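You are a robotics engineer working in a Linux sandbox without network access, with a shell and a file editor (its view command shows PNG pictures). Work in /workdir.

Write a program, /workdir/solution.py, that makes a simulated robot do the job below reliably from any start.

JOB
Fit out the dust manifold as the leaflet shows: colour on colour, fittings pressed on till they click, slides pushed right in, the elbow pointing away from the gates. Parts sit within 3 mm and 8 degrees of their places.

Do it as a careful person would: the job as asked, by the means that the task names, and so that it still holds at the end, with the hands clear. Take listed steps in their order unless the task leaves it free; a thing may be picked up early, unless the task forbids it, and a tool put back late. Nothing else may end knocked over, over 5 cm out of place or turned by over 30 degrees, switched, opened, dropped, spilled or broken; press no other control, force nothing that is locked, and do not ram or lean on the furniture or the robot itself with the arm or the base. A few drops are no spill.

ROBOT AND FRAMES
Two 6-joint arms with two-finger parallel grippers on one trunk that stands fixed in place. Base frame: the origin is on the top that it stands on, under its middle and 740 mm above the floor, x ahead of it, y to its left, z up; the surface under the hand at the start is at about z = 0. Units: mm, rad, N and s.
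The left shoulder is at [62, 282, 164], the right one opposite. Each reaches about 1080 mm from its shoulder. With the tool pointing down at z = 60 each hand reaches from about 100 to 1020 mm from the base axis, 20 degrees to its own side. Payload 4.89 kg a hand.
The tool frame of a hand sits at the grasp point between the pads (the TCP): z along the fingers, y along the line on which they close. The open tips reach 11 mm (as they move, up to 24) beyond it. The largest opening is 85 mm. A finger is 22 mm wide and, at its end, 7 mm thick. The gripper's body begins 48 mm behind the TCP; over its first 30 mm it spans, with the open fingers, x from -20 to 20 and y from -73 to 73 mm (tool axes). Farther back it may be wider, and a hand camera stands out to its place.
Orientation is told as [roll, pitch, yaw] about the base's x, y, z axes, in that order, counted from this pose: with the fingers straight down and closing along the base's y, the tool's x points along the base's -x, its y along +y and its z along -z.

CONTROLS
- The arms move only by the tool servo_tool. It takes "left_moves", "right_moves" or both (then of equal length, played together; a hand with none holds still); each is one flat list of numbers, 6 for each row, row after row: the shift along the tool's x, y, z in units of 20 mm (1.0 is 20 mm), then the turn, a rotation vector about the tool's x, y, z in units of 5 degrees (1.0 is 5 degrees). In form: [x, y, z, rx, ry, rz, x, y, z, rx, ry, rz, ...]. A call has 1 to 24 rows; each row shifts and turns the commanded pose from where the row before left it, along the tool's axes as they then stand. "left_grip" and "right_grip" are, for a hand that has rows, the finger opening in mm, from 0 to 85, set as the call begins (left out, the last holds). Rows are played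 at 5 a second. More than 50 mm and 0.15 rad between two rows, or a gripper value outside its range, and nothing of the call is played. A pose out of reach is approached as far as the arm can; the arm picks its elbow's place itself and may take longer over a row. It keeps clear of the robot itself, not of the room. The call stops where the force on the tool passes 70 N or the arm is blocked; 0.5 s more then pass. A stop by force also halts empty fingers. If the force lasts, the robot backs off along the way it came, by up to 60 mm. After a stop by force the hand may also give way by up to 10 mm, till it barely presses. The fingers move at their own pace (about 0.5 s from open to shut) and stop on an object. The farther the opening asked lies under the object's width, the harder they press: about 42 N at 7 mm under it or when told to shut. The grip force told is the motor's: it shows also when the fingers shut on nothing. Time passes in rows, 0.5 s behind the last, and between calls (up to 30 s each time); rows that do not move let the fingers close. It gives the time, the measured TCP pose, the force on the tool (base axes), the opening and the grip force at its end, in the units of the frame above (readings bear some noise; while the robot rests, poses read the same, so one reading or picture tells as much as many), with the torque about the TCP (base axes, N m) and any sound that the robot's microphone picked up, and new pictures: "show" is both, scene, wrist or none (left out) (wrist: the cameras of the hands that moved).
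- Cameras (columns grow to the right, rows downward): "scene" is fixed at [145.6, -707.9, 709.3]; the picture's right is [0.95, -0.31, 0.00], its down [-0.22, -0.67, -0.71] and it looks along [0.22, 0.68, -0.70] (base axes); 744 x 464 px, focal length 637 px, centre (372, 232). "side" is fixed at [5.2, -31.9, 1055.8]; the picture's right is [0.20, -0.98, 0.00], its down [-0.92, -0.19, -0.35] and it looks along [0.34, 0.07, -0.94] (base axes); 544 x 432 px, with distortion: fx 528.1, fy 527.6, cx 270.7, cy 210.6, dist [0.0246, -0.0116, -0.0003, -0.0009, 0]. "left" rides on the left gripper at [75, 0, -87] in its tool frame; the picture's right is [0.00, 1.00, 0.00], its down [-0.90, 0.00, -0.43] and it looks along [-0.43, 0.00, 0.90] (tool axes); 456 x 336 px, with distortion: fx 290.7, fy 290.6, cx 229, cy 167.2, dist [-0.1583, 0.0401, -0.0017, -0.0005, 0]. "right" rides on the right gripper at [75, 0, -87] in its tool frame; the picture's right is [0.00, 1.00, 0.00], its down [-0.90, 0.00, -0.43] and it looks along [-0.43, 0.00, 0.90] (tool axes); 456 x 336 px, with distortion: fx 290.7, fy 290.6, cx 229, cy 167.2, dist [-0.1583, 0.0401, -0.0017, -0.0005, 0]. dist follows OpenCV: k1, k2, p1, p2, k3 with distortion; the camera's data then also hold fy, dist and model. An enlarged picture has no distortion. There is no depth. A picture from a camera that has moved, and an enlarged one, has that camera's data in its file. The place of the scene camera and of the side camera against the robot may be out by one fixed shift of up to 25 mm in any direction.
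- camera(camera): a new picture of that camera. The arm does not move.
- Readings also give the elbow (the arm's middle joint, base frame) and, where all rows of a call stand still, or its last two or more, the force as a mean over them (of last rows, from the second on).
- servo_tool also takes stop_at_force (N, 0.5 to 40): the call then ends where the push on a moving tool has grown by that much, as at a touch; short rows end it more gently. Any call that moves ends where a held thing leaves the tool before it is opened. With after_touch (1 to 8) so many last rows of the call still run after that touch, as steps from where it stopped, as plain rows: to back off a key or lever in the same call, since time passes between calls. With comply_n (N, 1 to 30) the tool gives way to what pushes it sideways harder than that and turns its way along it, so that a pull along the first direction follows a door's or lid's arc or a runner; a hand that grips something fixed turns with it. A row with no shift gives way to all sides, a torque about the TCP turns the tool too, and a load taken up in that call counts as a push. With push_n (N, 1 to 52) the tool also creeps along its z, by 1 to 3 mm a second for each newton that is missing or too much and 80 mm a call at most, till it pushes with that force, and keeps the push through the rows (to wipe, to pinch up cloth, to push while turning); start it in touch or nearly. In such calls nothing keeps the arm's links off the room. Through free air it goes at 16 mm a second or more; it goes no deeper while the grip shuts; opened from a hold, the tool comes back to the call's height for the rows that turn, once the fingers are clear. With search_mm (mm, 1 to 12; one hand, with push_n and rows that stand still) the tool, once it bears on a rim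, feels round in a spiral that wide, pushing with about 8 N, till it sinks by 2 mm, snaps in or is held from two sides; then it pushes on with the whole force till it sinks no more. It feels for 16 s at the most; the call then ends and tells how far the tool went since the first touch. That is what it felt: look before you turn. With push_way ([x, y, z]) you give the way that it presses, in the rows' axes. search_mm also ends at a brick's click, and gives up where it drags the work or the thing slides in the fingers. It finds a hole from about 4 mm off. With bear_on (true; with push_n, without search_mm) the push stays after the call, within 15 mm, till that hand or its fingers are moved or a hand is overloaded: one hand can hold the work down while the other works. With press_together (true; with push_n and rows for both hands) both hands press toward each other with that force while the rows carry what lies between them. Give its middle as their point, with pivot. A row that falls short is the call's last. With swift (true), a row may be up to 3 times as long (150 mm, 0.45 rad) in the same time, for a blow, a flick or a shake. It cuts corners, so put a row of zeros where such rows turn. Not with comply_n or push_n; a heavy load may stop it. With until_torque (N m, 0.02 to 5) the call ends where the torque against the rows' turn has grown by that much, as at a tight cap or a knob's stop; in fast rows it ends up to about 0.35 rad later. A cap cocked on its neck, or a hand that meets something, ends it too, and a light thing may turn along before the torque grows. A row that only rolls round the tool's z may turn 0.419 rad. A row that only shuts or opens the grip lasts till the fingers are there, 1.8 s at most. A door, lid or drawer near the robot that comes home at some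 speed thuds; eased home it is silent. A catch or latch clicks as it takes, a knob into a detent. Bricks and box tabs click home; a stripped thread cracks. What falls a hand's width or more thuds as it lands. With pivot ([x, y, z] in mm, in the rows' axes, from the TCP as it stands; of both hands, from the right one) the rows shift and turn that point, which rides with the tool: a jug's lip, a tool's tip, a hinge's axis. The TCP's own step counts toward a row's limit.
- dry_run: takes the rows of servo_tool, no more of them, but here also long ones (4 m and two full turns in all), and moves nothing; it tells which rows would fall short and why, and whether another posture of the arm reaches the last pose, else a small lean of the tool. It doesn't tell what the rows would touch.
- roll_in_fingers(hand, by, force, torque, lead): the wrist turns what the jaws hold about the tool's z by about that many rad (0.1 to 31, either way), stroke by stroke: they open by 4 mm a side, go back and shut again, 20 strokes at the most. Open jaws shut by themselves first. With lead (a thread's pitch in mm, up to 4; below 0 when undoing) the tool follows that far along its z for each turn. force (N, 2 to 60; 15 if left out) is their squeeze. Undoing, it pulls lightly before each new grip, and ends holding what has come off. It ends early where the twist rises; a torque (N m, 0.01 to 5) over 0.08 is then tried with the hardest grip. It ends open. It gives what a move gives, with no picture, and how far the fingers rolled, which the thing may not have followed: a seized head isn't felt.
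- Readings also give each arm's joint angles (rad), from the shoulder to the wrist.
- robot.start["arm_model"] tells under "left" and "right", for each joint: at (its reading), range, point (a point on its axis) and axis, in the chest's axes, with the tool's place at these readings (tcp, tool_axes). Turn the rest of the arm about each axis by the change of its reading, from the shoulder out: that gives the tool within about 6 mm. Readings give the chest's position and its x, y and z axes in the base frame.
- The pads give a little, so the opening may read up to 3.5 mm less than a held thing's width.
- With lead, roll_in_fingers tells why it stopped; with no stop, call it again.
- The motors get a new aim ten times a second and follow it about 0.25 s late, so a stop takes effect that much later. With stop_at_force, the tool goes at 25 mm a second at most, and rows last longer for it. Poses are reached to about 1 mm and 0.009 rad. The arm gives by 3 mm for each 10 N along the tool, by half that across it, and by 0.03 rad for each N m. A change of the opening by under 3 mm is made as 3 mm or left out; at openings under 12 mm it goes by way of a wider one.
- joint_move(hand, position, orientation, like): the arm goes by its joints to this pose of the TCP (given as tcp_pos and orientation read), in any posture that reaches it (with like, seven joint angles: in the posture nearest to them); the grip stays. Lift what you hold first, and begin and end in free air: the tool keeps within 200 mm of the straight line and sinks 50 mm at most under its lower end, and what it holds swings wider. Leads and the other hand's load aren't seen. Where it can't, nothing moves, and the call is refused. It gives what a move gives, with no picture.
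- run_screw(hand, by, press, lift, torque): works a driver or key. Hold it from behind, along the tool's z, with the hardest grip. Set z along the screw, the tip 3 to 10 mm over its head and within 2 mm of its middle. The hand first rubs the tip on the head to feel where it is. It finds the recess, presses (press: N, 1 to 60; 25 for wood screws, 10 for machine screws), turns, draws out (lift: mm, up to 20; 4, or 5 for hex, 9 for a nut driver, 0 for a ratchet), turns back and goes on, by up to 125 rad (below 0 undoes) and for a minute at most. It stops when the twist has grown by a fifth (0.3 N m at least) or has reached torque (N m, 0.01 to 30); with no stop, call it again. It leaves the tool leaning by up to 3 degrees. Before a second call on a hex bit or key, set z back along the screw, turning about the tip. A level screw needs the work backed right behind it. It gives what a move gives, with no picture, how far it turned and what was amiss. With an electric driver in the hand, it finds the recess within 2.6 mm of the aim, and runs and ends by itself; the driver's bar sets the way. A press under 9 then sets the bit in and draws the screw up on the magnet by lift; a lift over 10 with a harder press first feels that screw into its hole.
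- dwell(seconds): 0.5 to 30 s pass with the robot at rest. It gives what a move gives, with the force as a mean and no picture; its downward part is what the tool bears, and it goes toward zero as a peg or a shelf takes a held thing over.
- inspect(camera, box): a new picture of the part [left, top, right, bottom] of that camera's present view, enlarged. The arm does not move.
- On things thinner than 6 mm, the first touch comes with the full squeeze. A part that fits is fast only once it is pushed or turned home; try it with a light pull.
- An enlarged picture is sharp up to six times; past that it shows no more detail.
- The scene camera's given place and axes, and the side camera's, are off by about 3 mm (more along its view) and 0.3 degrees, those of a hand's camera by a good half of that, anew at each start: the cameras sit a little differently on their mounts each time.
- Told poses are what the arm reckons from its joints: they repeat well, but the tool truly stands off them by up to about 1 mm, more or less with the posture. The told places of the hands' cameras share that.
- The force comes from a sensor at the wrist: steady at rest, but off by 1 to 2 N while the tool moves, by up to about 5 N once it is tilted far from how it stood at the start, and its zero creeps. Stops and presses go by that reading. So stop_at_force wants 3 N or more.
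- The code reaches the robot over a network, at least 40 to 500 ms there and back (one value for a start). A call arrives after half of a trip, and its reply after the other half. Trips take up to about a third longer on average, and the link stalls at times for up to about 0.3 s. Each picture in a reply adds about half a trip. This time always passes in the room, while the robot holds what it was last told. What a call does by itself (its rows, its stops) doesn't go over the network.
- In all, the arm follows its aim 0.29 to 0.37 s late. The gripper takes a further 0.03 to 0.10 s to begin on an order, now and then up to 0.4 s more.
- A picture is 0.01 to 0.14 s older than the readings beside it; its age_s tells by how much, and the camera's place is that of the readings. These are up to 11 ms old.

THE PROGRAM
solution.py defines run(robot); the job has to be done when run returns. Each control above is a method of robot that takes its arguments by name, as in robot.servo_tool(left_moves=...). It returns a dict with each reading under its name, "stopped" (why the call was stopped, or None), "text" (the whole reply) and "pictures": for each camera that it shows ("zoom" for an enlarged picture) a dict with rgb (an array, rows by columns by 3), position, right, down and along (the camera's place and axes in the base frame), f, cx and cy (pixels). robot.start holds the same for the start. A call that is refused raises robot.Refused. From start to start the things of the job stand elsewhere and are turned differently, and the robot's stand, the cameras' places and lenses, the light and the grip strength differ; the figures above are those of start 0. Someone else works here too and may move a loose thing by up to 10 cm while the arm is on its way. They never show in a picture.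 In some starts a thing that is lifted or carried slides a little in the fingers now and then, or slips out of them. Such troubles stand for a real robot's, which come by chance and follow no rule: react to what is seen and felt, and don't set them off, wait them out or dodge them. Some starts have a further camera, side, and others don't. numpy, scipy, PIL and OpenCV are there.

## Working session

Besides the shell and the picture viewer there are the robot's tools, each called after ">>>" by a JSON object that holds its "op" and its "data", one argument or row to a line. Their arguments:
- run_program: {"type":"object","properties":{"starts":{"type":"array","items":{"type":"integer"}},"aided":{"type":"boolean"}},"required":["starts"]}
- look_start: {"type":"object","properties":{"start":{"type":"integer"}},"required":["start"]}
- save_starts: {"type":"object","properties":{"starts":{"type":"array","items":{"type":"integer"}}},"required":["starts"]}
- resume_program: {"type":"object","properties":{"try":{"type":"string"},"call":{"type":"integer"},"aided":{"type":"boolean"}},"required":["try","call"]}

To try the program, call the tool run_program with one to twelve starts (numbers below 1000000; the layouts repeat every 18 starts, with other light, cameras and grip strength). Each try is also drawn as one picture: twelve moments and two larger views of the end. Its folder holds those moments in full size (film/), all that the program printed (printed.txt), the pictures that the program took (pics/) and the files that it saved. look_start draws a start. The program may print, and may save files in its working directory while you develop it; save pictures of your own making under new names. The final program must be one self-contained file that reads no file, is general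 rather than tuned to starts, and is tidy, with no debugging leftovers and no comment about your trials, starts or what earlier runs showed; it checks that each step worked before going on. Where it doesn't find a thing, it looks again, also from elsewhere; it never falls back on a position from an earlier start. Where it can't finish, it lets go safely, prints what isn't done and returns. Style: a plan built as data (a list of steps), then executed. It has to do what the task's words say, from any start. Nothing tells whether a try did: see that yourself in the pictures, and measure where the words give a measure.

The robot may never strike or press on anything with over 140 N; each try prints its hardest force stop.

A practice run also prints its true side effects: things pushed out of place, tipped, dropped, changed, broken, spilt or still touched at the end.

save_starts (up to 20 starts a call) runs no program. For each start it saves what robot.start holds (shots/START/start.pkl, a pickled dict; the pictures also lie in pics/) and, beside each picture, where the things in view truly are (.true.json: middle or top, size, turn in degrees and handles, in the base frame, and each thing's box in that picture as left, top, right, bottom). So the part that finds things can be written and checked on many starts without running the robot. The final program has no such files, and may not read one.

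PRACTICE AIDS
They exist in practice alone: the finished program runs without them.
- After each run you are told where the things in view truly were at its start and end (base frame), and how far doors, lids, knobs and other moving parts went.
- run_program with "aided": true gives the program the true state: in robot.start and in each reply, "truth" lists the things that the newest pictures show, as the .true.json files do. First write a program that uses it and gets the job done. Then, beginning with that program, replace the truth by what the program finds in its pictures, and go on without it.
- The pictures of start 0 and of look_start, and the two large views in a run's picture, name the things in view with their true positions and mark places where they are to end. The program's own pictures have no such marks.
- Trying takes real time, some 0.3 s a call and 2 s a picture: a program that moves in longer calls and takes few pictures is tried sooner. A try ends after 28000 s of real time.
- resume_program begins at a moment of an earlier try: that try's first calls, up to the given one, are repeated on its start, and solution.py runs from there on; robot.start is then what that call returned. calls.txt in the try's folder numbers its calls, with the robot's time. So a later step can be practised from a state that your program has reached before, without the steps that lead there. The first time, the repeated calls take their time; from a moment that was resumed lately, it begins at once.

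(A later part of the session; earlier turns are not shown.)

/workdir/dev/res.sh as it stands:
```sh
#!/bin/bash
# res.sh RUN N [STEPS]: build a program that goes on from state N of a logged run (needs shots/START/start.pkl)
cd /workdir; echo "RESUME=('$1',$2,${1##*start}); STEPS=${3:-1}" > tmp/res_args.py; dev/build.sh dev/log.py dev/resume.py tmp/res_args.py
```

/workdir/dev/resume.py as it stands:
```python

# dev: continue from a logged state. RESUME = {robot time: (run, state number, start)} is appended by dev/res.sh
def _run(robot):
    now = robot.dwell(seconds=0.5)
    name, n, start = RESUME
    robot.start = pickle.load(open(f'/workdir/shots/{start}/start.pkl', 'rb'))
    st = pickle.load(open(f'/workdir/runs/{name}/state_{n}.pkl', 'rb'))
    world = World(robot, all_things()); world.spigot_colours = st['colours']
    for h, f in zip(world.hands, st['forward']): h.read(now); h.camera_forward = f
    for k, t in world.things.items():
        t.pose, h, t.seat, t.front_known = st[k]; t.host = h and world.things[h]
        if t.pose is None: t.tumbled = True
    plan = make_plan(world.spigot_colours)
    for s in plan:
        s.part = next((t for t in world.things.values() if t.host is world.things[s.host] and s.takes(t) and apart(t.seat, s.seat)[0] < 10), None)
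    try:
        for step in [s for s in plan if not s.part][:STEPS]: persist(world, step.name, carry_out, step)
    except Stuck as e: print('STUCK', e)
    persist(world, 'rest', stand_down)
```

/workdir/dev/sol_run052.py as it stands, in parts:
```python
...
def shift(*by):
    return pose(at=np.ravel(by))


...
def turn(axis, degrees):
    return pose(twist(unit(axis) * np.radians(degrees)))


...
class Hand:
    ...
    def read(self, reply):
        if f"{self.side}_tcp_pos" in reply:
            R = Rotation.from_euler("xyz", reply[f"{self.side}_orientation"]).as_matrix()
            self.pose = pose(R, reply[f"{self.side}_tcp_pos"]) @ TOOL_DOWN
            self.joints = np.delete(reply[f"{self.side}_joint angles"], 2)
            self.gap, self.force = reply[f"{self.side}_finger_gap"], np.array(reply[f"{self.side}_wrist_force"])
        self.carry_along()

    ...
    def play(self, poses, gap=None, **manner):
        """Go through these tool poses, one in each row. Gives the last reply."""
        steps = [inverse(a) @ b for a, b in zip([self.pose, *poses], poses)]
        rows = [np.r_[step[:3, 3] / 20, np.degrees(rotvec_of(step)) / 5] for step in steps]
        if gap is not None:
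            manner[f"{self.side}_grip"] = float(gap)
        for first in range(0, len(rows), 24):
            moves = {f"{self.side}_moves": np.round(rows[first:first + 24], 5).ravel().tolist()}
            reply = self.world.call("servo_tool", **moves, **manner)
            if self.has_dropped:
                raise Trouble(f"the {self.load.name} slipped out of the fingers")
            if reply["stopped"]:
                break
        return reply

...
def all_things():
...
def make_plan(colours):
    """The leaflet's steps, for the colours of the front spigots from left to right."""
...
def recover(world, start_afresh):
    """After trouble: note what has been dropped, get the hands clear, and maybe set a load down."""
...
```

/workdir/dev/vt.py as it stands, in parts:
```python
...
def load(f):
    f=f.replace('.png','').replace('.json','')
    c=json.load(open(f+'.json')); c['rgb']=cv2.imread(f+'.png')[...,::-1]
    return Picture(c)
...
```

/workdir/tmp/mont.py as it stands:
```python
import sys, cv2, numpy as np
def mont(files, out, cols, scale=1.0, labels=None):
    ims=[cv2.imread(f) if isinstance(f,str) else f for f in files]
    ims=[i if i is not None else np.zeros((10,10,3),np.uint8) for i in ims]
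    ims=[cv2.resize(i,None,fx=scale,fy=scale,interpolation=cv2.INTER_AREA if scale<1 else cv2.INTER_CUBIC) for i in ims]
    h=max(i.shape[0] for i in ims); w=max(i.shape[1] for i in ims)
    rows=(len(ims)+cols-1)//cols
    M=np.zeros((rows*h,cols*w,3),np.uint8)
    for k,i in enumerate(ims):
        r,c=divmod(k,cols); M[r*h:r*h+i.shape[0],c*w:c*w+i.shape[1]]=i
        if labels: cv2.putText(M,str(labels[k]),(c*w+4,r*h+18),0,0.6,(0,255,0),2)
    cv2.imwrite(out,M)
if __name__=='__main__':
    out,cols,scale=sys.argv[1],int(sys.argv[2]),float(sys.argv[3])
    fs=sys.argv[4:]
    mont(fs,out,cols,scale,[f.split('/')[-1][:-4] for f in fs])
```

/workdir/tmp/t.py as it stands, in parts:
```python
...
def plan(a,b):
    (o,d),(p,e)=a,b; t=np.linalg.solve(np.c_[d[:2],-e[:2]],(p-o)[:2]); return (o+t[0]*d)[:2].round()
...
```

```bash
cd /workdir; ls runs | tail -15; sed -n 66,92p runs/052_start265/calls.txt | cut -c1-220; cat runs/052_start265/printed.txt | head -30; ls runs/052_start265; ls shots/265 shots/265/pics; python3 - <<'E'
import json,glob
for f in glob.glob('shots/265/pics/*.true.json'):
    print(f)
    d=json.load(open(f))
    for t in (d if isinstance(d,list) else d.get('things',d)):
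        print('  ',str(t)[:220])
E
```

```text
051_start257
051_start258
051_start259
052_start260
052_start261
052_start262
052_start263
052_start264
052_start265
052_start266
052_start267
052_start268
052_start269
052_start270
052_start271
66 108.2 s inspect
67 111.8 s servo_tool
68 112.0 s inspect
69 114.1 s servo_tool
70 114.4 s inspect
71 116.3 s servo_tool
72 118.8 s servo_tool
73 120.8 s servo_tool
74 122.4 s servo_tool
75 122.7 s inspect
76 125.5 s servo_tool
77 127.7 s dwell
78 128.8 s servo_tool
79 130.9 s servo_tool
80 131.1 s camera
81 132.3 s inspect
82 133.7 s inspect
83 135.2 s inspect
84 136.5 s inspect
85 137.9 s inspect
86 141.8 s servo_tool
87 142.0 s camera
88 142.9 s inspect
89 144.4 s inspect
90 145.7 s inspect
91 147.1 s inspect
92 148.7 s inspect
right cap: the cap 2 slipped out of the fingers
right cap: the cap 2 is not where it was
right cap: the cap 2 is not where it was
right cap: the fingers could not get round the cap 2
elbow: the elbow is not where it was
yellow cuff: cannot make out the yellow cuff in the fingers
yellow cuff: cannot make out the yellow cuff in the fingers
calls.txt
film
film.png
pics
printed.txt
solution.py
shots/265:
pics
start.pkl

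shots/265/pics:
000_left.json
000_left.png
000_left.true.json
000_right.json
000_right.png
000_right.true.json
000_scene.json
000_scene.png
000_scene.true.json
000_side.json
000_side.png
000_side.true.json
shots/265/pics/000_side.true.json
   {'name': 'manifold base', 'centre': [327.0, -94.0, 37.0], 'size': [300.0, 170.0, 74.0], 'yaw': -83.0, 'tilt': 0, 'foot_top_z': [0.0, 74.0], 'box': [239, 190, 316, 284]}
   {'name': 'gate slide', 'centre': [237.0, -315.0, 29.0], 'size': [43.0, 67.0, 24.0], 'yaw': -90.0, 'tilt': 0, 'foot_top_z': [17.0, 41.0], 'box': [263, 287, 291, 307]}
   {'name': 'gate slide', 'centre': [325.0, -315.0, 29.0], 'size': [43.0, 67.0, 24.0], 'yaw': -90.0, 'tilt': 0, 'foot_top_z': [17.0, 41.0], 'box': [290, 274, 318, 293]}
   {'name': 'gate slide', 'centre': [413.0, -315.0, 29.0], 'size': [43.0, 67.0, 24.0], 'yaw': -90.0, 'tilt': 0, 'foot_top_z': [17.0, 41.0], 'box': [316, 261, 343, 279]}
   {'name': 'red blast gate', 'centre': [325.0, 175.0, 29.0], 'size': [56.0, 56.0, 39.0], 'yaw': -90.0, 'tilt': 0, 'foot_top_z': [9.0, 48.0]}
   {'name': 'red hose cuff', 'centre': [462.0, 252.0, 31.0], 'size': [44.0, 44.0, 50.0], 'yaw': 120.0, 'tilt': 20, 'foot_top_z': [-3.0, 65.0]}
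   {'name': 'yellow blast gate', 'centre': [422.0, 149.0, 29.0], 'size': [56.0, 56.0, 39.0], 'yaw': -55.0, 'tilt': 0, 'foot_top_z': [9.0, 48.0], 'box': [245, 179, 255, 192]}
   {'name': 'yellow hose cuff', 'centre': [141.0, 283.0, 25.0], 'size': [44.0, 44.0, 50.0], 'yaw': -36.0, 'tilt': 0, 'foot_top_z': [0.0, 50.0], 'box': [140, 181, 154, 201]}
   {'name': 'blue blast gate', 'centre': [224.0, 136.0, 29.0], 'size': [56.0, 56.0, 39.0], 'yaw': -29.0, 'tilt': 0, 'foot_top_z': [9.0, 48.0], 'box': [182, 197, 201, 216]}
   {'name': 'blue hose cuff', 'centre': [278.0, 324.0, 30.0], 'size': [44.0, 44.0, 50.0], 'yaw': 89.0, 'tilt': 18, 'foot_top_z': [0.0, 61.0], 'box': [172, 160, 187, 178]}
   {'name': 'outlet elbow', 'centre': [484.0, -415.0, 23.0], 'size': [44.0, 64.0, 68.0], 'yaw': -25.0, 'tilt': 114, 'foot_top_z': [-24.0, 70.0], 'box': [361, 269, 383, 293]}
   {'name': 'blanking cap', 'centre': [260.0, -398.0, 18.0], 'size': [44.0, 44.0, 18.0], 'yaw': -94.0, 'tilt': 0, 'foot_top_z': [9.0, 27.0], 'box': [294, 307, 311, 324]}
   {'name': 'blanking cap', 'centre': [325.0, -405.0, 18.0], 'size': [44.0, 44.0, 18.0], 'yaw': -90.0, 'tilt': 0, 'foot_top_z': [9.0, 27.0], 'box': [315, 298, 333, 315]}
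   {'name': 'leaflet', 'centre': [598.0, -118.0, 133.0], 'size': [420.0, 193.0, 265.0], 'yaw': -88.0, 'tilt': 0, 'foot_top_z': [0.0, 265.0], 'box': [272, 106, 412, 265]}
   {'name': 'gate board', 'centre': [325.0, 220.0, 5.0], 'size': [180.0, 250.0, 9.0], 'yaw': -90.0, 'tilt': 0, 'foot_top_z': [0.0, 9.0], 'box': [161, 167, 254, 211]}
   {'name': 'slide board', 'centre': [325.0, -360.0, 9.0], 'size': [180.0, 250.0, 17.0], 'yaw': -90.0, 'tilt': 0, 'foot_top_z': [0.0, 17.0], 'box': [261, 259, 371, 344]}
shots/265/pics/000_scene.true.json
   {'name': 'manifold base', 'centre': [327.0, -94.0, 37.0], 'size': [300.0, 170.0, 74.0], 'yaw': -83.0, 'tilt': 0, 'foot_top_z': [0.0, 74.0], 'box': [327, 212, 438, 350]}
   {'name': 'gate slide', 'centre': [237.0, -315.0, 29.0], 'size': [43.0, 67.0, 24.0], 'yaw': -90.0, 'tilt': 0, 'foot_top_z': [17.0, 41.0], 'box': [293, 325, 323, 350]}
   {'name': 'gate slide', 'centre': [325.0, -315.0, 29.0], 'size': [43.0, 67.0, 24.0], 'yaw': -90.0, 'tilt': 0, 'foot_top_z': [17.0, 41.0], 'box': [322, 343, 352, 368]}
   {'name': 'gate slide', 'centre': [413.0, -315.0, 29.0], 'size': [43.0, 67.0, 24.0], 'yaw': -90.0, 'tilt': 0, 'foot_top_z': [17.0, 41.0], 'box': [353, 361, 382, 387]}
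   {'name': 'red blast gate', 'centre': [325.0, 175.0, 29.0], 'size': [56.0, 56.0, 39.0], 'yaw': -90.0, 'tilt': 0, 'foot_top_z': [9.0, 48.0], 'box': [419, 176, 449, 206]}
   {'name': 'red hose cuff', 'centre': [462.0, 252.0, 31.0], 'size': [44.0, 44.0, 50.0], 'yaw': 120.0, 'tilt': 20, 'foot_top_z': [-3.0, 65.0], 'box': [482, 184, 506, 201]}
   {'name': 'yellow blast gate', 'centre': [422.0, 149.0, 29.0], 'size': [56.0, 56.0, 39.0], 'yaw': -55.0, 'tilt': 0, 'foot_top_z': [9.0, 48.0], 'box': [448, 206, 474, 230]}
   {'name': 'yellow hose cuff', 'centre': [141.0, 283.0, 25.0], 'size': [44.0, 44.0, 50.0], 'yaw': -36.0, 'tilt': 0, 'foot_top_z': [0.0, 50.0], 'box': [386, 113, 403, 134]}
   {'name': 'blue blast gate', 'centre': [224.0, 136.0, 29.0], 'size': [56.0, 56.0, 39.0], 'yaw': -29.0, 'tilt': 0, 'foot_top_z': [9.0, 48.0], 'box': [379, 169, 408, 200]}
   {'name': 'blue hose cuff', 'centre': [278.0, 324.0, 30.0], 'size': [44.0, 44.0, 50.0], 'yaw': 89.0, 'tilt': 18, 'foot_top_z': [0.0, 61.0], 'box': [436, 124, 456, 147]}
   {'name': 'outlet elbow', 'centre': [484.0, -415.0, 23.0], 'size': [44.0, 64.0, 68.0], 'yaw': -25.0, 'tilt': 114, 'foot_top_z': [-24.0, 70.0], 'box': [352, 407, 388, 441]}
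   {'name': 'blanking cap', 'centre': [260.0, -398.0, 18.0], 'size': [44.0, 44.0, 18.0], 'yaw': -94.0, 'tilt': 0, 'foot_top_z': [9.0, 27.0], 'box': [289, 360, 308, 379]}
   {'name': 'blanking cap', 'centre': [325.0, -405.0, 18.0], 'size': [44.0, 44.0, 18.0], 'yaw': -90.0, 'tilt': 0, 'foot_top_z': [9.0, 27.0], 'box': [310, 376, 328, 396]}
   {'name': 'leaflet', 'centre': [598.0, -118.0, 133.0], 'size': [420.0, 193.0, 265.0], 'yaw': -88.0, 'tilt': 0, 'foot_top_z': [0.0, 265.0], 'box': [397, 253, 484, 403]}
   {'name': 'gate board', 'centre': [325.0, 220.0, 5.0], 'size': [180.0, 250.0, 9.0], 'yaw': -90.0, 'tilt': 0, 'foot_top_z': [0.0, 9.0], 'box': [391, 128, 498, 231]}
   {'name': 'slide board', 'centre': [325.0, -360.0, 9.0], 'size': [180.0, 250.0, 17.0], 'yaw': -90.0, 'tilt': 0, 'foot_top_z': [0.0, 17.0], 'box': [269, 313, 388, 427]}
shots/265/pics/000_right.true.json
   {'name': 'manifold base', 'centre': [327.0, -94.0, 37.0], 'size': [300.0, 170.0, 74.0], 'yaw': -83.0, 'tilt': 0, 'foot_top_z': [0.0, 74.0]}
   {'name': 'gate slide', 'centre': [237.0, -315.0, 29.0], 'size': [43.0, 67.0, 24.0], 'yaw': -90.0, 'tilt': 0, 'foot_top_z': [17.0, 41.0]}
   {'name': 'gate slide', 'centre': [325.0, -315.0, 29.0], 'size': [43.0, 67.0, 24.0], 'yaw': -90.0, 'tilt': 0, 'foot_top_z': [17.0, 41.0]}
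   {'name': 'gate slide', 'centre': [413.0, -315.0, 29.0], 'size': [43.0, 67.0, 24.0], 'yaw': -90.0, 'tilt': 0, 'foot_top_z': [17.0, 41.0]}
   {'name': 'red blast gate', 'centre': [325.0, 175.0, 29.0], 'size': [56.0, 56.0, 39.0], 'yaw': -90.0, 'tilt': 0, 'foot_top_z': [9.0, 48.0]}
   {'name': 'red hose cuff', 'centre': [462.0, 252.0, 31.0], 'size': [44.0, 44.0, 50.0], 'yaw': 120.0, 'tilt': 20, 'foot_top_z': [-3.0, 65.0]}
   {'name': 'yellow blast gate', 'centre': [422.0, 149.0, 29.0], 'size': [56.0, 56.0, 39.0], 'yaw': -55.0, 'tilt': 0, 'foot_top_z': [9.0, 48.0]}
   {'name': 'yellow hose cuff', 'centre': [141.0, 283.0, 25.0], 'size': [44.0, 44.0, 50.0], 'yaw': -36.0, 'tilt': 0, 'foot_top_z': [0.0, 50.0]}
   {'name': 'blue blast gate', 'centre': [224.0, 136.0, 29.0], 'size': [56.0, 56.0, 39.0], 'yaw': -29.0, 'tilt': 0, 'foot_top_z': [9.0, 48.0]}
   {'name': 'blue hose cuff', 'centre': [278.0, 324.0, 30.0], 'size': [44.0, 44.0, 50.0], 'yaw': 89.0, 'tilt': 18, 'foot_top_z': [0.0, 61.0]}
   {'name': 'outlet elbow', 'centre': [484.0, -415.0, 23.0], 'size': [44.0, 64.0, 68.0], 'yaw': -25.0, 'tilt': 114, 'foot_top_z': [-24.0, 70.0], 'box': [172, -19, 238, 11]}
   {'name': 'blanking cap', 'centre': [260.0, -398.0, 18.0], 'size': [44.0, 44.0, 18.0], 'yaw': -94.0, 'tilt': 0, 'foot_top_z': [9.0, 27.0]}
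   {'name': 'blanking cap', 'centre': [325.0, -405.0, 18.0], 'size': [44.0, 44.0, 18.0], 'yaw': -90.0, 'tilt': 0, 'foot_top_z': [9.0, 27.0]}
   {'name': 'leaflet', 'centre': [598.0, -118.0, 133.0], 'size': [420.0, 193.0, 265.0], 'yaw': -88.0, 'tilt': 0, 'foot_top_z': [0.0, 265.0], 'box': [268, -4, 467, 266]}
   {'name': 'gate board', 'centre': [325.0, 220.0, 5.0], 'size': [180.0, 250.0, 9.0], 'yaw': -90.0, 'tilt': 0, 'foot_top_z': [0.0, 9.0]}
   {'name': 'slide board', 'centre': [325.0, -360.0, 9.0], 'size': [180.0, 250.0, 17.0], 'yaw': -90.0, 'tilt': 0, 'foot_top_z': [0.0, 17.0]}
shots/265/pics/000_left.true.json
   {'name': 'manifold base', 'centre': [327.0, -94.0, 37.0], 'size': [300.0, 170.0, 74.0], 'yaw': -83.0, 'tilt': 0, 'foot_top_z': [0.0, 74.0]}
   {'name': 'gate slide', 'centre': [237.0, -315.0, 29.0], 'size': [43.0, 67.0, 24.0], 'yaw': -90.0, 'tilt': 0, 'foot_top_z': [17.0, 41.0]}
   {'name': 'gate slide', 'centre': [325.0, -315.0, 29.0], 'size': [43.0, 67.0, 24.0], 'yaw': -90.0, 'tilt': 0, 'foot_top_z': [17.0, 41.0]}
   {'name': 'gate slide', 'centre': [413.0, -315.0, 29.0], 'size': [43.0, 67.0, 24.0], 'yaw': -90.0, 'tilt': 0, 'foot_top_z': [17.0, 41.0]}
   {'name': 'red blast gate', 'centre': [325.0, 175.0, 29.0], 'size': [56.0, 56.0, 39.0], 'yaw': -90.0, 'tilt': 0, 'foot_top_z': [9.0, 48.0]}
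   {'name': 'red hose cuff', 'centre': [462.0, 252.0, 31.0], 'size': [44.0, 44.0, 50.0], 'yaw': 120.0, 'tilt': 20, 'foot_top_z': [-3.0, 65.0], 'box': [396, -10, 463, 48]}
   {'name': 'yellow blast gate', 'centre': [422.0, 149.0, 29.0], 'size': [56.0, 56.0, 39.0], 'yaw': -55.0, 'tilt': 0, 'foot_top_z': [9.0, 48.0], 'box': [303, -17, 363, 14]}
   {'name': 'yellow hose cuff', 'centre': [141.0, 283.0, 25.0], 'size': [44.0, 44.0, 50.0], 'yaw': -36.0, 'tilt': 0, 'foot_top_z': [0.0, 50.0]}
   {'name': 'blue blast gate', 'centre': [224.0, 136.0, 29.0], 'size': [56.0, 56.0, 39.0], 'yaw': -29.0, 'tilt': 0, 'foot_top_z': [9.0, 48.0]}
   {'name': 'blue hose cuff', 'centre': [278.0, 324.0, 30.0], 'size': [44.0, 44.0, 50.0], 'yaw': 89.0, 'tilt': 18, 'foot_top_z': [0.0, 61.0]}
   {'name': 'outlet elbow', 'centre': [484.0, -415.0, 23.0], 'size': [44.0, 64.0, 68.0], 'yaw': -25.0, 'tilt': 114, 'foot_top_z': [-24.0, 70.0]}
   {'name': 'blanking cap', 'centre': [260.0, -398.0, 18.0], 'size': [44.0, 44.0, 18.0], 'yaw': -94.0, 'tilt': 0, 'foot_top_z': [9.0, 27.0]}
   {'name': 'blanking cap', 'centre': [325.0, -405.0, 18.0], 'size': [44.0, 44.0, 18.0], 'yaw': -90.0, 'tilt': 0, 'foot_top_z': [9.0, 27.0]}
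   {'name': 'leaflet', 'centre': [598.0, -118.0, 133.0], 'size': [420.0, 193.0, 265.0], 'yaw': -88.0, 'tilt': 0, 'foot_top_z': [0.0, 265.0], 'box': [-9, 44, 315, 349]}
   {'name': 'gate board', 'centre': [325.0, 220.0, 5.0], 'size': [180.0, 250.0, 9.0], 'yaw': -90.0, 'tilt': 0, 'foot_top_z': [0.0, 9.0], 'box': [306, -17, 463, 12]}
   {'name': 'slide board', 'centre': [325.0, -360.0, 9.0], 'size': [180.0, 250.0, 17.0], 'yaw': -90.0, 'tilt': 0, 'foot_top_z': [0.0, 17.0]}
```

```bash
cd /workdir; cat src/60_world.py; cat dev/vt.py
```

```text
# ======================================================================================
# What is known of the room, and ways through it
# ======================================================================================

class Trouble(Exception):
    """Something did not go as planned; another try may help."""


class Stuck(Exception):
    """The job cannot be finished."""


@dataclass(eq=False)
class Thing:
    name: str
    kind: Kind
    colour: str
    tumbled: bool = False         # whether it may lie any way up
    pose: np.ndarray = None       # None while its place is not known
    last_pose: np.ndarray = None  # where it was when it went missing
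    front_known: bool = False     # of a gate: whether its pose tells on which side the slot is
    host: "Thing" = None          # what it is fitted to
    seat: np.ndarray = None       # its pose in the host's frame
    proud: bool = False           # whether it is in its place, but not yet right home

    @property
    def middle(self):
        return apply(self.pose, self.kind.middle)

    def distance(self, points):
        return self.kind.shape.distance(apply(inverse(self.pose), points), filled=True)


def unseen_leaflet_distance(points):
    """Distance to all the room that the leaflet may take up, as long as it has not been found."""
    return np.maximum(box_distance(points, (420, -360, -50), (900, 320, 265)),
                      (points - 420 * X) @ unit([-np.sqrt(3), 0, 1]))


JOINT_LEVERS = np.array([600, 500, 400, 330, 330, 330])   # mm of way that a radian counts for
ARM_MARGINS = np.array([22, 22, 48, 38] + [22] * 5)       # what each link keeps from the other arm
FREE_AIR = 15                                             # clearance for fast moves


class World:
    def __init__(self, robot, things):
        self.robot, self.things = robot, {thing.name: thing for thing in things}
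        self.left, self.right = self.hands = [Hand(self, side) for side in ("left", "right")]
        self.left.other, self.right.other = self.right, self.left
        self.random = np.random.default_rng(0)
        self.base = self.things["base"]
        self.handled = None      # the part from which a snap or a pop would come
        self.failed_grips = []   # tool poses at which no hold was got
        self.overviews = []      # pictures of the table

    def call(self, control, **arguments):
        try:
            reply = getattr(self.robot, control)(**arguments)
        except self.robot.Refused as refusal:
            raise Trouble(f"{control} was refused: {refusal}") from None
        heard = " ".join(line for line in reply["text"].splitlines() if line.startswith("heard"))
        if self.handled and ("snap" in heard or "pop" in heard):
            self.handled.proud = heard.rfind("pop") > heard.rfind("snap")
        for hand in self.hands:
            hand.read(reply)
        return reply

    def known(self, without=()):
        return [thing for thing in self.things.values() if thing.pose is not None and thing not in without]

    def relocate(self, thing, T):
        """Note a new pose; what is fitted to the thing goes along."""
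        thing.pose = T
        for part in self.things.values():
            if part.host is thing:
                self.relocate(part, None if T is None else T @ part.seat)

    def lose(self, thing):
        """Note that a thing's place is no longer known."""
        thing.last_pose, thing.tumbled = thing.pose, thing.kind is not BASE
        thing.host, thing.front_known, thing.proud = None, False, False
        self.relocate(thing, None)

    def furniture_distance(self, points):
        """Distance to the workplace's bounds: the wall with shelf and door, the side bench, the robot's post."""
        leaflet = self.things["leaflet"].pose   # it stands before the wall, so the wall is at least that far
        p = points - (0 if leaflet is None else max(0, leaflet[0, 3] - 465)) * X
        brackets = np.maximum(box_distance(p, (405, -325, 480), (900, 235, 900)),
                              (p - (405, 0, 598)) @ unit([-0.44, 0, -1]))
        wall = np.interp(p[..., 2], [230, 260], [647, 630])
        return np.minimum.reduce([wall - p[..., 0], 1000 - np.abs(p[..., 1]), brackets,
                                  box_distance(p, (348, -345, 600), (900, 265, 900)),
                                  box_distance(p, (550, 615, -100), (900, 1400, 900)),
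                                  box_distance(p, (485, 730, 220), (900, 1400, 330)),
                                  box_distance(points, (-900, -1400, -100), (320, -720, 170)),
                                  rod_distance(points, (0, 0, 0), (0, 0, 60), 50),
                                  box_distance(points, (-100, -27, 92), (75, 27, 111), fillet=6) + 4,
                                  rod_distance(points, (0, 0, 130), (-140, 0, 800), 20)])

    def things_distance(self, points, without=(), within=100):
        """Distance to the table and to the things on it; exact only up to within."""
        nearest = points[..., 2].copy()
        for thing in self.known(without):
            near = np.sum((points - thing.middle) ** 2, -1) < (thing.kind.radius + within) ** 2
            if near.any():
                nearest[near] = np.minimum(nearest[near], thing.distance(points[near]))
        if self.things["leaflet"].pose is None and self.things["leaflet"] not in without:
            nearest = np.minimum(nearest, unseen_leaflet_distance(points))
        return nearest

    def clearance(self, hand, Q, gap, held=None, others=None, other_gap=None, without=()):
        """The room to spare (mm) in each posture Q, with one row for each posture of the other arm.

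        held is the load's kind and its pose in the tool frame.
        """
        arm, gripper = hand.arm, gripper_balls(gap)
        T, links = arm.chain(Q)
        if held:
            gripper = np.vstack([gripper, np.pad(apply(held[1], held[0].points), ((0, 0), (0, 1)))])
        tool = placed(T, gripper)
        centres, radii, link = arm.link_balls(links)
        centres, radii = np.concatenate([centres, tool], 1), np.concatenate([radii, gripper[:, 3]])
        link = np.concatenate([link, np.full(len(gripper), 8)])
        allowance = np.where(link < 8, 12, np.where(radii > 15, 4, 0))
        moving = link > 1
        spare = [self.things_distance(centres[:, moving], (hand.load, *without)) - (radii + allowance)[moving],
                 self.furniture_distance(centres[:, moving]) - radii[moving] - 10]
        for own, first, margin in ((0, 5, 32), (1, 5, 30), (2, 5, 30), (4, 8, 22), (5, 8, 0)):
            ends = links[:, own, :, None]
            spare.append(rod_distance(centres[:, link >= first], ends[:, 0], ends[:, 1], arm.RADII[own])
                         - radii[link >= first] - margin)
        spare += [0.3 * cdist(np.atleast_2d(Q) * JOINT_LEVERS, [q * JOINT_LEVERS]) - 25 for q in hand.blocked]
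        alone = np.min([part.min(1) for part in spare], 0)
        rows = []
        for posture in [hand.other.joints] if others is None else others:
            T_other, links_other = hand.other.arm.chain(posture)
            spare = np.minimum.reduce([rod_distance(centres, *ends, radius) - np.maximum(ARM_MARGINS[link], margin)
                                       for ends, radius, margin in zip(links_other[0], arm.RADII, ARM_MARGINS)])
            balls = gripper_balls(other_gap or hand.other.gap)
            near = np.linalg.norm(centres - apply(T_other[0], -50 * Z), axis=-1) < 200
            apart_by = cdist(centres[near], placed(T_other, balls)[0]) - balls[:, 3]
            spare[near] = np.minimum(spare[near], apart_by.min(1) - 2)
            rows.append(np.minimum(alone, (spare - radii).min(1)))
        return np.array(rows)

    def route(self, hand, goal):
        """Postures that lead to the goal posture, by straight lines in joint space."""
        def clearance(Q):
            return self.clearance(hand, Q, hand.gap, hand.held)[0]

        ends = np.array([hand.joints, goal])
        at_ends = clearance(ends)

        def is_clear(a, b):
            Q = np.linspace(a, b, int(np.linalg.norm((b - a) * JOINT_LEVERS) / 14) + 2)
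            leaving = at_ends - 2 + 0.08 * cdist(Q * JOINT_LEVERS, ends * JOINT_LEVERS)
            return np.all(clearance(Q) >= np.minimum(leaving.min(1), FREE_AIR))

        if is_clear(*ends):
            return list(ends)
        tools = hand.arm.chain(ends)[0]
        raised = hand.arm.solve([shift(0, 0, up) @ T for T in tools for up in (-30, 30, 70, 120, 180)])
        folded = np.linspace(*ends, 7)
        folded[:, 1:5] = hand.rests[0][1:5]
        for count in (20, 70, 70, 70):
            share, width = self.random.uniform((-0.1, 0.1), (1.1, 0.6), (3000, 2)).T[..., None]
            scattered = ends[0] + share * (ends[1] - ends[0]) + width * self.random.normal(size=(3000, 6))
            T = hand.arm.chain(scattered)[0]
            tame = (T[:, 2, 2] < tools[:, 2, 2].max() + 0.25) & (T[:, 2, 3] > min(*tools[:, 2, 3], 150))
            nodes = np.vstack([raised, folded, scattered[tame]])
            nodes = nodes[np.all((nodes > hand.arm.low) & (nodes < hand.arm.high), 1)][:8 * count]
            path = shortest_path(np.vstack([ends, nodes[clearance(nodes) > FREE_AIR + 10][:count]]), is_clear)
            if path:
                return path
        raise Trouble(f"no free way for the {hand.side} arm")


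def shortest_path(nodes, is_clear):
    """The shortest chain of postures from the first to the second whose links are all clear, or None."""
    lengths, checked = cdist(nodes * JOINT_LEVERS, nodes * JOINT_LEVERS) + 60, {}
    while len(checked) < 300:
        before = dijkstra(lengths, indices=1, return_predecessors=True)[1]
        if before[0] < 0:
            break
        path = [0]
        while path[-1] != 1:
            path.append(before[path[-1]])
        for edge in zip(path, path[1:]):
            if edge not in checked:
                checked[edge] = is_clear(*nodes[list(edge)])
            if not checked[edge]:
                lengths[edge] = lengths[edge[::-1]] = np.inf
                break
        else:
            return list(nodes[path])
    return None
import json,glob,sys,os,pickle,time
exec(''.join(open(f).read() for f in sorted(glob.glob('/workdir/src/*.py'))))
def load(f):
    f=f.replace('.png','').replace('.json','')
    c=json.load(open(f+'.json')); c['rgb']=cv2.imread(f+'.png')[...,::-1]
    return Picture(c)
def dataset():
    out={}
    for f in sorted(glob.glob('/workdir/runs/00[89]_*/data.pkl')):
        out[int(f.split('start')[1].split('/')[0])]=pickle.load(open(f,'rb'))
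    return dict(sorted(out.items()))
def pic(e):
    p=Picture(e['shot']); p.mark_robot(*e['body']); return p
def draw(pic,items,s=2,col=(0,255,0)):
    im=cv2.resize(np.clip(pic.rgb[...,::-1],0,255).astype(np.uint8),None,fx=s,fy=s,interpolation=cv2.INTER_CUBIC)
    for shape,T in items:
        l,t=pic.outline(shape,T)
        for u in pic.project(apply(T,l))[0]:
            u=((u+.5)*s-.5); cv2.circle(im,(int(u[0]*16),int(u[1]*16)),int(12*min(s,1.5)),col,-1,cv2.LINE_AA,4)
    return im
sys.path.insert(0,'/workdir/tmp')
from mont import mont
def heading(v): return np.degrees(np.arctan2(v[1], v[0]))
def desc(T): return f"at {T[:3,3].round(1)} yaw {heading(T[:3,0]):.1f} tilt {angle_between(T[:3,2],Z):.1f}"
def rect(pic,T,xr,yr,s=4,grid=10):
    xs=np.arange(xr[0],xr[1],1/s)+.5/s; ys=np.arange(yr[1],yr[0],-1/s)-.5/s
    G=np.stack([*np.meshgrid(xs,ys),np.zeros((len(ys),len(xs)))],-1)
    im=np.ascontiguousarray(np.clip(sample(pic.rgb,pic.project(apply(T,G))[0]),0,255)[...,::-1].astype(np.uint8))
    for x in range(int(np.ceil(xr[0]/grid))*grid,xr[1],grid):
        for y in range(int(np.ceil(yr[0]/grid))*grid,yr[1],grid):
            cv2.circle(im,(int((x-xr[0])*s),int((yr[1]-y)*s)),2 if x==0 or y==0 else 1,(0,255,0),-1)
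    return im
import re
def logged(run):
    """yield (picture file, line index, lines) for each picture of a logged run"""
    files=[f for f in sorted(glob.glob(f'/workdir/runs/{run}/pics/*.png'),key=lambda f:int(os.path.basename(f).split('_')[0])) if '/000_' not in f]
    L=open(f'/workdir/runs/{run}/log.txt').read().split('\n'); out=[]
    for i,l in enumerate(L):
        m=re.search(r' pic(\d+) ',l)
        if m: out.append((files[int(m[1])-1],i,L))
    return out
def parse(l):
    m=re.search(r': (.*?) (-?\d\.\d\d) \[(.*?)\] yaw (\S+) tilt (\S+)',l)
    return m[1],float(m[2]),shift(*map(float,m[3].split()))@turn(Z,float(m[4]))
def restore(run,n,layout=0):
    """World as it was at state_n.pkl, on a kinematic fake robot"""
    from fake import Fake
    st=pickle.load(open(f'/workdir/runs/{run}/state_{n}.pkl','rb'))
    w=World(Fake(layout),all_things()); w.spigot_colours=st['colours']
    for name,t in w.things.items():
        t.pose,h,t.seat,t.front_known=st[name]; t.host=h and w.things[h]
    for h in w.hands: h.joints=h.rests[0].copy(); h.pose=h.arm.chain(h.joints)[0][0]
    return w,make_plan(w.spigot_colours)
```

```bash
cd /workdir; cat > dev/mk265.py <<'E'
import sys; sys.path.insert(0,'dev')
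from vt import *
things={t.name:t for t in all_things()}
B=shift(327,-94,0)@turn(Z,-83); plan=make_plan(('red','yellow','blue')); st={}
def at(n,c,yaw): st[n]=(shift(c)@turn(Z,yaw)@shift(-things[n].kind.middle),None,None,False)
st['base']=(B,None,None,False); st['leaflet']=(shift(502,-121,0)@turn(Z,-88),None,None,False)
st['cap 1']=(B@plan[0].seat,'base',plan[0].seat,True); st['cap 2']=(None,None,None,False)
for k,x in zip((1,2,3),(237,325,413)): at(f'slide {k}',(x,-315,29),-90)
at('red gate',(325,175,29),-90); at('yellow gate',(422,149,29),-55); at('blue gate',(224,136,29),-29)
at('red cuff',(462,252,31),0); at('yellow cuff',(141,283,25),0); at('blue cuff',(278,324,30),0); at('elbow',(484,-415,23),0)
st['colours']=('red','yellow','blue'); st['forward']=[0,0]; st['last']={'cap 2':shift(386,-177,150)}
pickle.dump(st,open('runs/052_start265/state_77.pkl','wb'))
E
OMP_NUM_THREADS=1 python3 dev/mk265.py
python3 - <<'E'
s=open('/workdir/dev/resume.py').read()
if "st.get('last'" not in s:
    s=s.replace("    plan = make_plan(world.spigot_colours)\n","    for k, T in st.get('last', {}).items(): world.things[k].last_pose = T\n    plan = make_plan(world.spigot_colours)\n")
    s=s.replace("    try:\n        for step","    try:\n        recover(world, False)\n        for step")
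    open('/workdir/dev/resume.py','w').write(s)
E
dev/res.sh 052_start265 77 1
```

```text
2190 solution.py
```

>>> {"op": "resume_program", "data": {
  "try": "052_start265",
  "call": 77
}}

```text
start 265: the program ran to its end; ended at 229 s after 53 calls; force stops 0; side effects: none; picture: runs/054_start265/film.png
truly, at the start (base frame, mm): manifold base middle [327.0, -94.0, 37.0], turned -83.0 degrees; gate slide middle [237.0, -315.0, 29.0], turned -90.0 degrees; gate slide middle [325.0, -315.0, 29.0], turned -90.0 degrees; gate slide middle [413.0, -315.0, 29.0], turned -90.0 degrees; red blast gate middle [325.0, 175.0, 29.0], turned -90.0 degrees; red hose cuff middle [462.0, 252.0, 31.0], turned 120.0 degrees; yellow blast gate middle [422.0, 149.0, 29.0], turned -55.0 degrees; yellow hose cuff middle [141.0, 283.0, 25.0], turned -36.0 degrees; blue blast gate middle [224.0, 136.0, 29.0], turned -29.0 degrees; blue hose cuff middle [278.0, 324.0, 30.0], turned 89.0 degrees; outlet elbow middle [484.0, -415.0, 23.0], turned -25.0 degrees; blanking cap middle [260.0, -398.0, 18.0], turned -94.0 degrees; blanking cap middle [325.0, -405.0, 18.0], turned -90.0 degrees; leaflet middle [598.0, -118.0, 133.0], turned -88.0 degrees; gate board middle [325.0, 220.0, 5.0], turned -90.0 degrees; slide board middle [325.0, -360.0, 9.0], turned -90.0 degrees
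truly, at the end (base frame, mm): manifold base middle [327.0, -94.0, 37.0], turned -83.0 degrees; gate slide middle [237.0, -315.0, 29.0], turned -90.0 degrees; gate slide middle [325.0, -315.0, 29.0], turned -90.0 degrees; gate slide middle [413.0, -315.0, 29.0], turned -90.0 degrees; red blast gate middle [325.0, 175.0, 29.0], turned -90.0 degrees; red hose cuff middle [462.0, 252.0, 31.0], turned 120.0 degrees; yellow blast gate middle [422.0, 149.0, 29.0], turned -55.0 degrees; yellow hose cuff middle [141.0, 283.0, 25.0], turned -36.0 degrees; blue blast gate middle [224.0, 136.0, 29.0], turned -29.0 degrees; blue hose cuff middle [278.0, 324.0, 30.0], turned 89.0 degrees; outlet elbow middle [484.0, -415.0, 23.0], turned -25.0 degrees; blanking cap middle [386.0, -177.0, 71.0], turned 38.0 degrees; blanking cap middle [364.0, 2.0, 71.0], turned -37.0 degrees; slide board middle [325.0, -360.0, 9.0], turned -90.0 degrees
```

```bash
cd /workdir; cut -c1-170 runs/054_start265/log.txt | grep -v "pic[0-9]" | head -110
```

```text
   #1 t128.9 {seconds: 0.5} -> [453.6, -204.9, 179.9] [-0.003, 0.273, -0.407] F[0.0, 0.5, 0.3] gap 0.0 
   #2 t131.2 {seconds: 1.5} -> [453.6, -204.9, 179.9] [-0.003, 0.273, -0.407] F[0.2, 0.8, 0.4] gap 0.0 
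== STEP right cap
   #3 t132.4 {right_moves: 4} -> [440.8, -223.8, 204.0] [0.063, 0.279, -0.396] F[0.2, 0.6, -0.1] gap 0.0 [stopped in row 1 (right hand): the held thing left the tool; the
   #4 t135.6 {right_moves: 10} -> [488.3, -124.5, 207.5] [-0.353, 0.257, -1.745] F[-0.3, 0.5, 0.7] gap 0.0 
 > recognise: slide 3 -0.21 [332.4 -32.8 100.8] yaw -163.7 tilt 19.7 (0.4s)
 > recognise: cap 2 -0.14 [343.2 -18.7 109.4] yaw 17.8 tilt 61.8 (0.3s)
 > recognise: elbow 0.02 [399.3 -16.6 121.4] yaw -98.5 tilt 111.4 (1.9s)
 > recognise: slide 3 -0.22 [334.3 -24.9 100.9] yaw 95.5 tilt 1.6 (0.3s)
 > recognise: cap 2 -0.36 [309.1 -10.7  92.6] yaw -1.0 tilt 6.2 (0.3s)
 > recognise: elbow -0.27 [329.6 -16.2 101.7] yaw -105.9 tilt 4.9 (0.8s)
 > recognise: slide 3 -0.28 [528.8 -62.3  88. ] yaw -177.6 tilt 16.4 (0.3s)
 > recognise: cap 2 -0.13 [517.  -88.1  94.9] yaw 0.5 tilt 73.7 (0.3s)
 > recognise: elbow 0.01 [ 471.1 -100.5   77.1] yaw -84.0 tilt 78.4 (0.8s)
 > recognise: slide 3 -0.24 [526.1 -31.3  74.4] yaw -5.3 tilt 26.0 (0.3s)
 > recognise: cap 2 -0.40 [523.9  -8.5  83.5] yaw 3.4 tilt 36.8 (0.2s)
 > recognise: elbow 0.06 [486.4  -3.9  89.8] yaw -19.1 tilt 88.3 (0.8s)
 > recognise: slide 3 -0.32 [531.1 -76.  108.6] yaw 2.4 tilt 12.1 (0.3s)
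 > recognise: cap 2 -0.16 [533.1 -58.3 116.6] yaw -103.6 tilt 100.1 (0.2s)
 > recognise: elbow -0.20 [ 485.1 -110.7  121.9] yaw 157.2 tilt 96.5 (0.8s)
   #11 t151.0 {right_moves: 15} -> [354.4, -359.0, 278.0] [-0.354, 0.002, 2.785] F[-0.9, -0.8, 0.8] gap 0.0 
 > recognise: slide 3 -0.25 [ 506.2 -126.2   71.7] yaw 3.8 tilt 3.3 (0.4s)
 > recognise: cap 2 -0.12 [ 508.1 -103.3   89.9] yaw 24.1 tilt 68.6 (0.3s)
 > recognise: elbow -0.15 [ 473.3 -141.5  111.6] yaw -70.7 tilt 74.1 (0.8s)
 > recognise: slide 3 -0.12 [ 434.7 -250.7   84. ] yaw 89.9 tilt 13.9 (0.3s)
 > recognise: cap 2 0.01 [ 442.9 -240.    91.8] yaw -104.1 tilt 99.0 (0.3s)
 > recognise: elbow 0.06 [ 404.7 -281.1   86.2] yaw -141.9 tilt 81.4 (0.8s)
 > recognise: slide 3 -0.12 [492.  -43.7  85.4] yaw -8.3 tilt 17.7 (0.3s)
 > recognise: cap 2 -0.16 [505.3 -16.   92.7] yaw -122.3 tilt 95.6 (0.3s)
 > recognise: elbow -0.11 [476.4 -62.5  89.2] yaw 6.1 tilt 74.1 (0.8s)
 > recognise: slide 3 -0.27 [ 441.1 -209.2    7.2] yaw 18.1 tilt 9.3 (0.3s)
 > recognise: cap 2 0.66 [ 448.9 -192.6   29.2] yaw -157.0 tilt 108.0 (0.2s)
 > recognise: elbow 0.05 [ 438.2 -188.7   18. ] yaw 109.4 tilt 42.1 (0.8s)
 > plan_meeting: [340.   0. 260.] yaw -67.5 tilt 41.1 pitch 0 (0.2s)
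 > choose_grasp: cap 2 right pitch 110 w 44 cost 2321 [14.6  0.   3.7] yaw 0.0 tilt 70.0 (0.6s)
   #17 t161.4 {right_moves: 1, right_grip: 57.0} -> [354.8, -358.8, 277.6] [-0.353, 0.002, 2.788] F[-0.6, -0.6, 0.6] gap 56.8 
   #18 t167.1 {right_moves: 24} -> [443.0, -235.1, 137.9] [0.082, 0.085, -0.335] F[-0.5, 0.0, 0.5] gap 56.8 
   #19 t168.7 {right_moves: 4} -> [443.7, -199.7, 107.0] [0.07, 0.035, 0.187] F[-0.5, 0.1, 0.2] gap 56.8 
 > recognise: cap 2 0.37 [ 451.8 -190.6   27.6] yaw -162.1 tilt 115.7 (0.3s)
 > refit: cap 2 0.64 [ 449.2 -190.8   25.7] yaw -151.4 tilt 105.7 moved [ 0.3  1.9 -3.4] 2.5deg (0.2s)
 > plan_meeting: [340.   0. 260.] yaw -43.7 tilt 39.9 pitch 0 (0.2s)
 > choose_grasp: cap 2 right pitch 110 w 44 cost 1983 [14.1 -3.8  3.7] yaw -15.0 tilt 70.0 (1.0s)
   #21 t172.0 {right_moves: 3, right_grip: 49.0} -> [441.9, -209.3, 76.9] [0.314, -0.122, 0.234] F[-1.4, -0.5, 0.8] gap 49.0 
   #22 t174.4 {right_moves: 5, stop_at_force: 7} -> [442.6, -196.9, 37.7] [0.32, -0.107, 0.232] F[-0.8, -0.8, 1.3] gap 49.0 
   #23 t176.3 {right_moves: 1, right_grip: 0.0} -> [442.4, -196.6, 39.1] [0.323, -0.108, 0.234] F[-1.9, 0.1, 4.1] gap 43.9 
   #24 t177.9 {right_moves: 4} -> [442.6, -196.6, 107.7] [0.32, -0.11, 0.232] F[-1.0, -0.6, 0.2] gap 43.9 
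 > refit: cap 2 0.60 [ 449.5 -190.6   95.7] yaw -155.6 tilt 107.1 moved [-2.3 -0.  -0.7] 9.0deg (0.2s)
 > plan_meeting: [340.   0. 260.] yaw -44.2 tilt 48.8 pitch 0 (0.2s)
   #26 t183.7 {right_moves: 20} -> [349.5, -7.8, 269.6] [-1.098, 0.834, -2.313] F[-1.5, -0.2, 1.3] gap 43.9 
 > refit: cap 2 0.65 [340.4   0.  259.7] yaw -43.7 tilt 49.1 moved [ 0.3 -0.2  0.3] 0.4deg (0.2s)
   #28 t185.4 {left_moves: 1, left_grip: 57.0} -> [382.3, 646.7, 260.4] [0.0, 0.002, 0.963] F[0.2, -0.1, 0.1] gap 57.1 
   #29 t189.1 {left_moves: 14} -> [374.9, 60.4, 320.4] [-0.602, 0.646, 0.213] F[1.7, -0.4, 2.8] gap 57.1 
 > refit: cap 2 0.74 [339.3   3.4 260.9] yaw -43.6 tilt 48.4 moved [-1.7  3.3  0.6] 1.0deg (0.0s)
   #31 t190.8 {left_moves: 2, left_grip: 57.0} -> [362.4, 47.7, 305.6] [-0.611, 0.628, 0.22] F[2.1, -0.9, 3.0] gap 57.1 
   #32 t193.2 {left_moves: 5, stop_at_force: 7} -> [348.7, 21.0, 279.0] [-0.606, 0.62, 0.213] F[1.4, -0.3, 2.6] gap 57.1 
   #33 t195.1 {left_moves: 1, left_grip: 0.0} -> [349.1, 20.9, 279.6] [-0.614, 0.618, 0.21] F[3.2, -1.9, 5.2] gap 43.9 
   #34 t197.2 {right_moves: 1, right_grip: 56.9} -> [348.5, -6.4, 268.0] [-1.093, 0.834, -2.306] F[-1.3, -0.4, 1.4] gap 56.8 
   #35 t198.8 {right_moves: 4} -> [376.5, -63.0, 289.6] [-1.093, 0.834, -2.316] F[-1.6, -0.2, 1.6] gap 56.8 
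 > refit: cap 2 0.70 [337.7   4.4 258.4] yaw -44.4 tilt 49.4 moved [-1.5  1.1 -1.7] 1.9deg (0.0s)
   #37 t203.2 {right_moves: 15} -> [383.6, -645.6, 258.1] [0.01, 0.0, -0.96] F[0.4, 0.7, -0.1] gap 56.8 
   #38 t205.8 {left_moves: 9} -> [421.9, -181.4, 177.5] [-0.012, -0.031, -0.152] F[0.1, 0.3, 0.0] gap 43.9 
 > refit: base 0.84 [326.6 -91.8   2. ] yaw -82.7 tilt 0.0 moved [-0.4  2.2  2. ] 0.3deg (0.1s)
 > refit: cap 2 0.70 [ 422.7 -179.1  149.8] yaw -81.1 tilt 1.6 moved [-0.3  0.1  0.2] 2.3deg (0.2s)
   #41 t208.2 {left_moves: 2} -> [383.9, -177.1, 180.6] [0.002, -0.056, -0.178] F[0.9, 0.3, 0.1] gap 43.9 
   #42 t209.9 {left_moves: 4} -> [384.0, -177.7, 116.4] [0.002, -0.058, -0.178] F[0.4, 0.7, 0.4] gap 43.9 
 > refit: cap 2 0.70 [ 386.3 -175.3   87.6] yaw -82.5 tilt 3.1 moved [ 0.5 -0.  -0.5] 2.9deg (0.2s)
   #44 t211.6 {left_moves: 1} -> [384.8, -176.4, 110.3] [-0.04, -0.019, -0.183] F[0.3, -0.4, 0.6] gap 43.9 
   #45 t212.6 {left_moves: 1} -> [384.4, -175.5, 109.0] [-0.04, -0.018, -0.175] F[0.7, -0.3, 0.5] gap 43.9 
   #46 t215.7 {left_moves: 11, push_n: 8.5, push_way: [0.02, 0.04, 1.0]} -> [384.9, -176.3, 93.0] [-0.037, -0.019, -0.175] F[-0.4, 0.7, 7.8] gap 43.9 
   #47 t217.5 {left_moves: 5, push_n: 16.5, push_way: [0.02, 0.04, 1.0]} -> [384.9, -176.2, 91.4] [-0.037, -0.023, -0.175] F[1.7, 1.4, 16.2] gap 43.9 [heard: snap]
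   #48 t219.2 {left_moves: 4, push_n: 2.5, push_way: [0.02, 0.04, 1.0]} -> [385.0, -176.2, 91.4] [-0.037, -0.021, -0.176] F[2.9, -2.3, 1.9] gap 43.9 
   #49 t220.4 {left_moves: 1, left_grip: 56.9} -> [384.2, -175.8, 90.7] [-0.036, -0.017, -0.176] F[0.3, 0.1, 0.4] gap 56.8 
   #50 t222.1 {left_moves: 4} -> [383.7, -173.5, 155.8] [-0.036, -0.019, -0.176] F[0.7, 0.1, -0.2] gap 56.8 
 > refit: cap 2 0.73 [ 386.  -174.9   64. ] yaw -82.7 tilt 0.0 moved [0.4 0.2 0. ] 0.1deg (0.0s)
 > check_place: cap 2 proud False [0. 0. 0.] (0.1s)
   #52 t228.2 {left_moves: 22} -> [383.2, 646.0, 259.3] [-0.002, 0.004, 0.958] F[0.5, -0.6, 0.5] gap 56.8 
   #53 t229.2 {right_moves: 1} -> [381.7, -646.7, 260.0] [0.003, 0.002, -0.96] F[0.5, 0.6, -0.1] gap 56.8 
```

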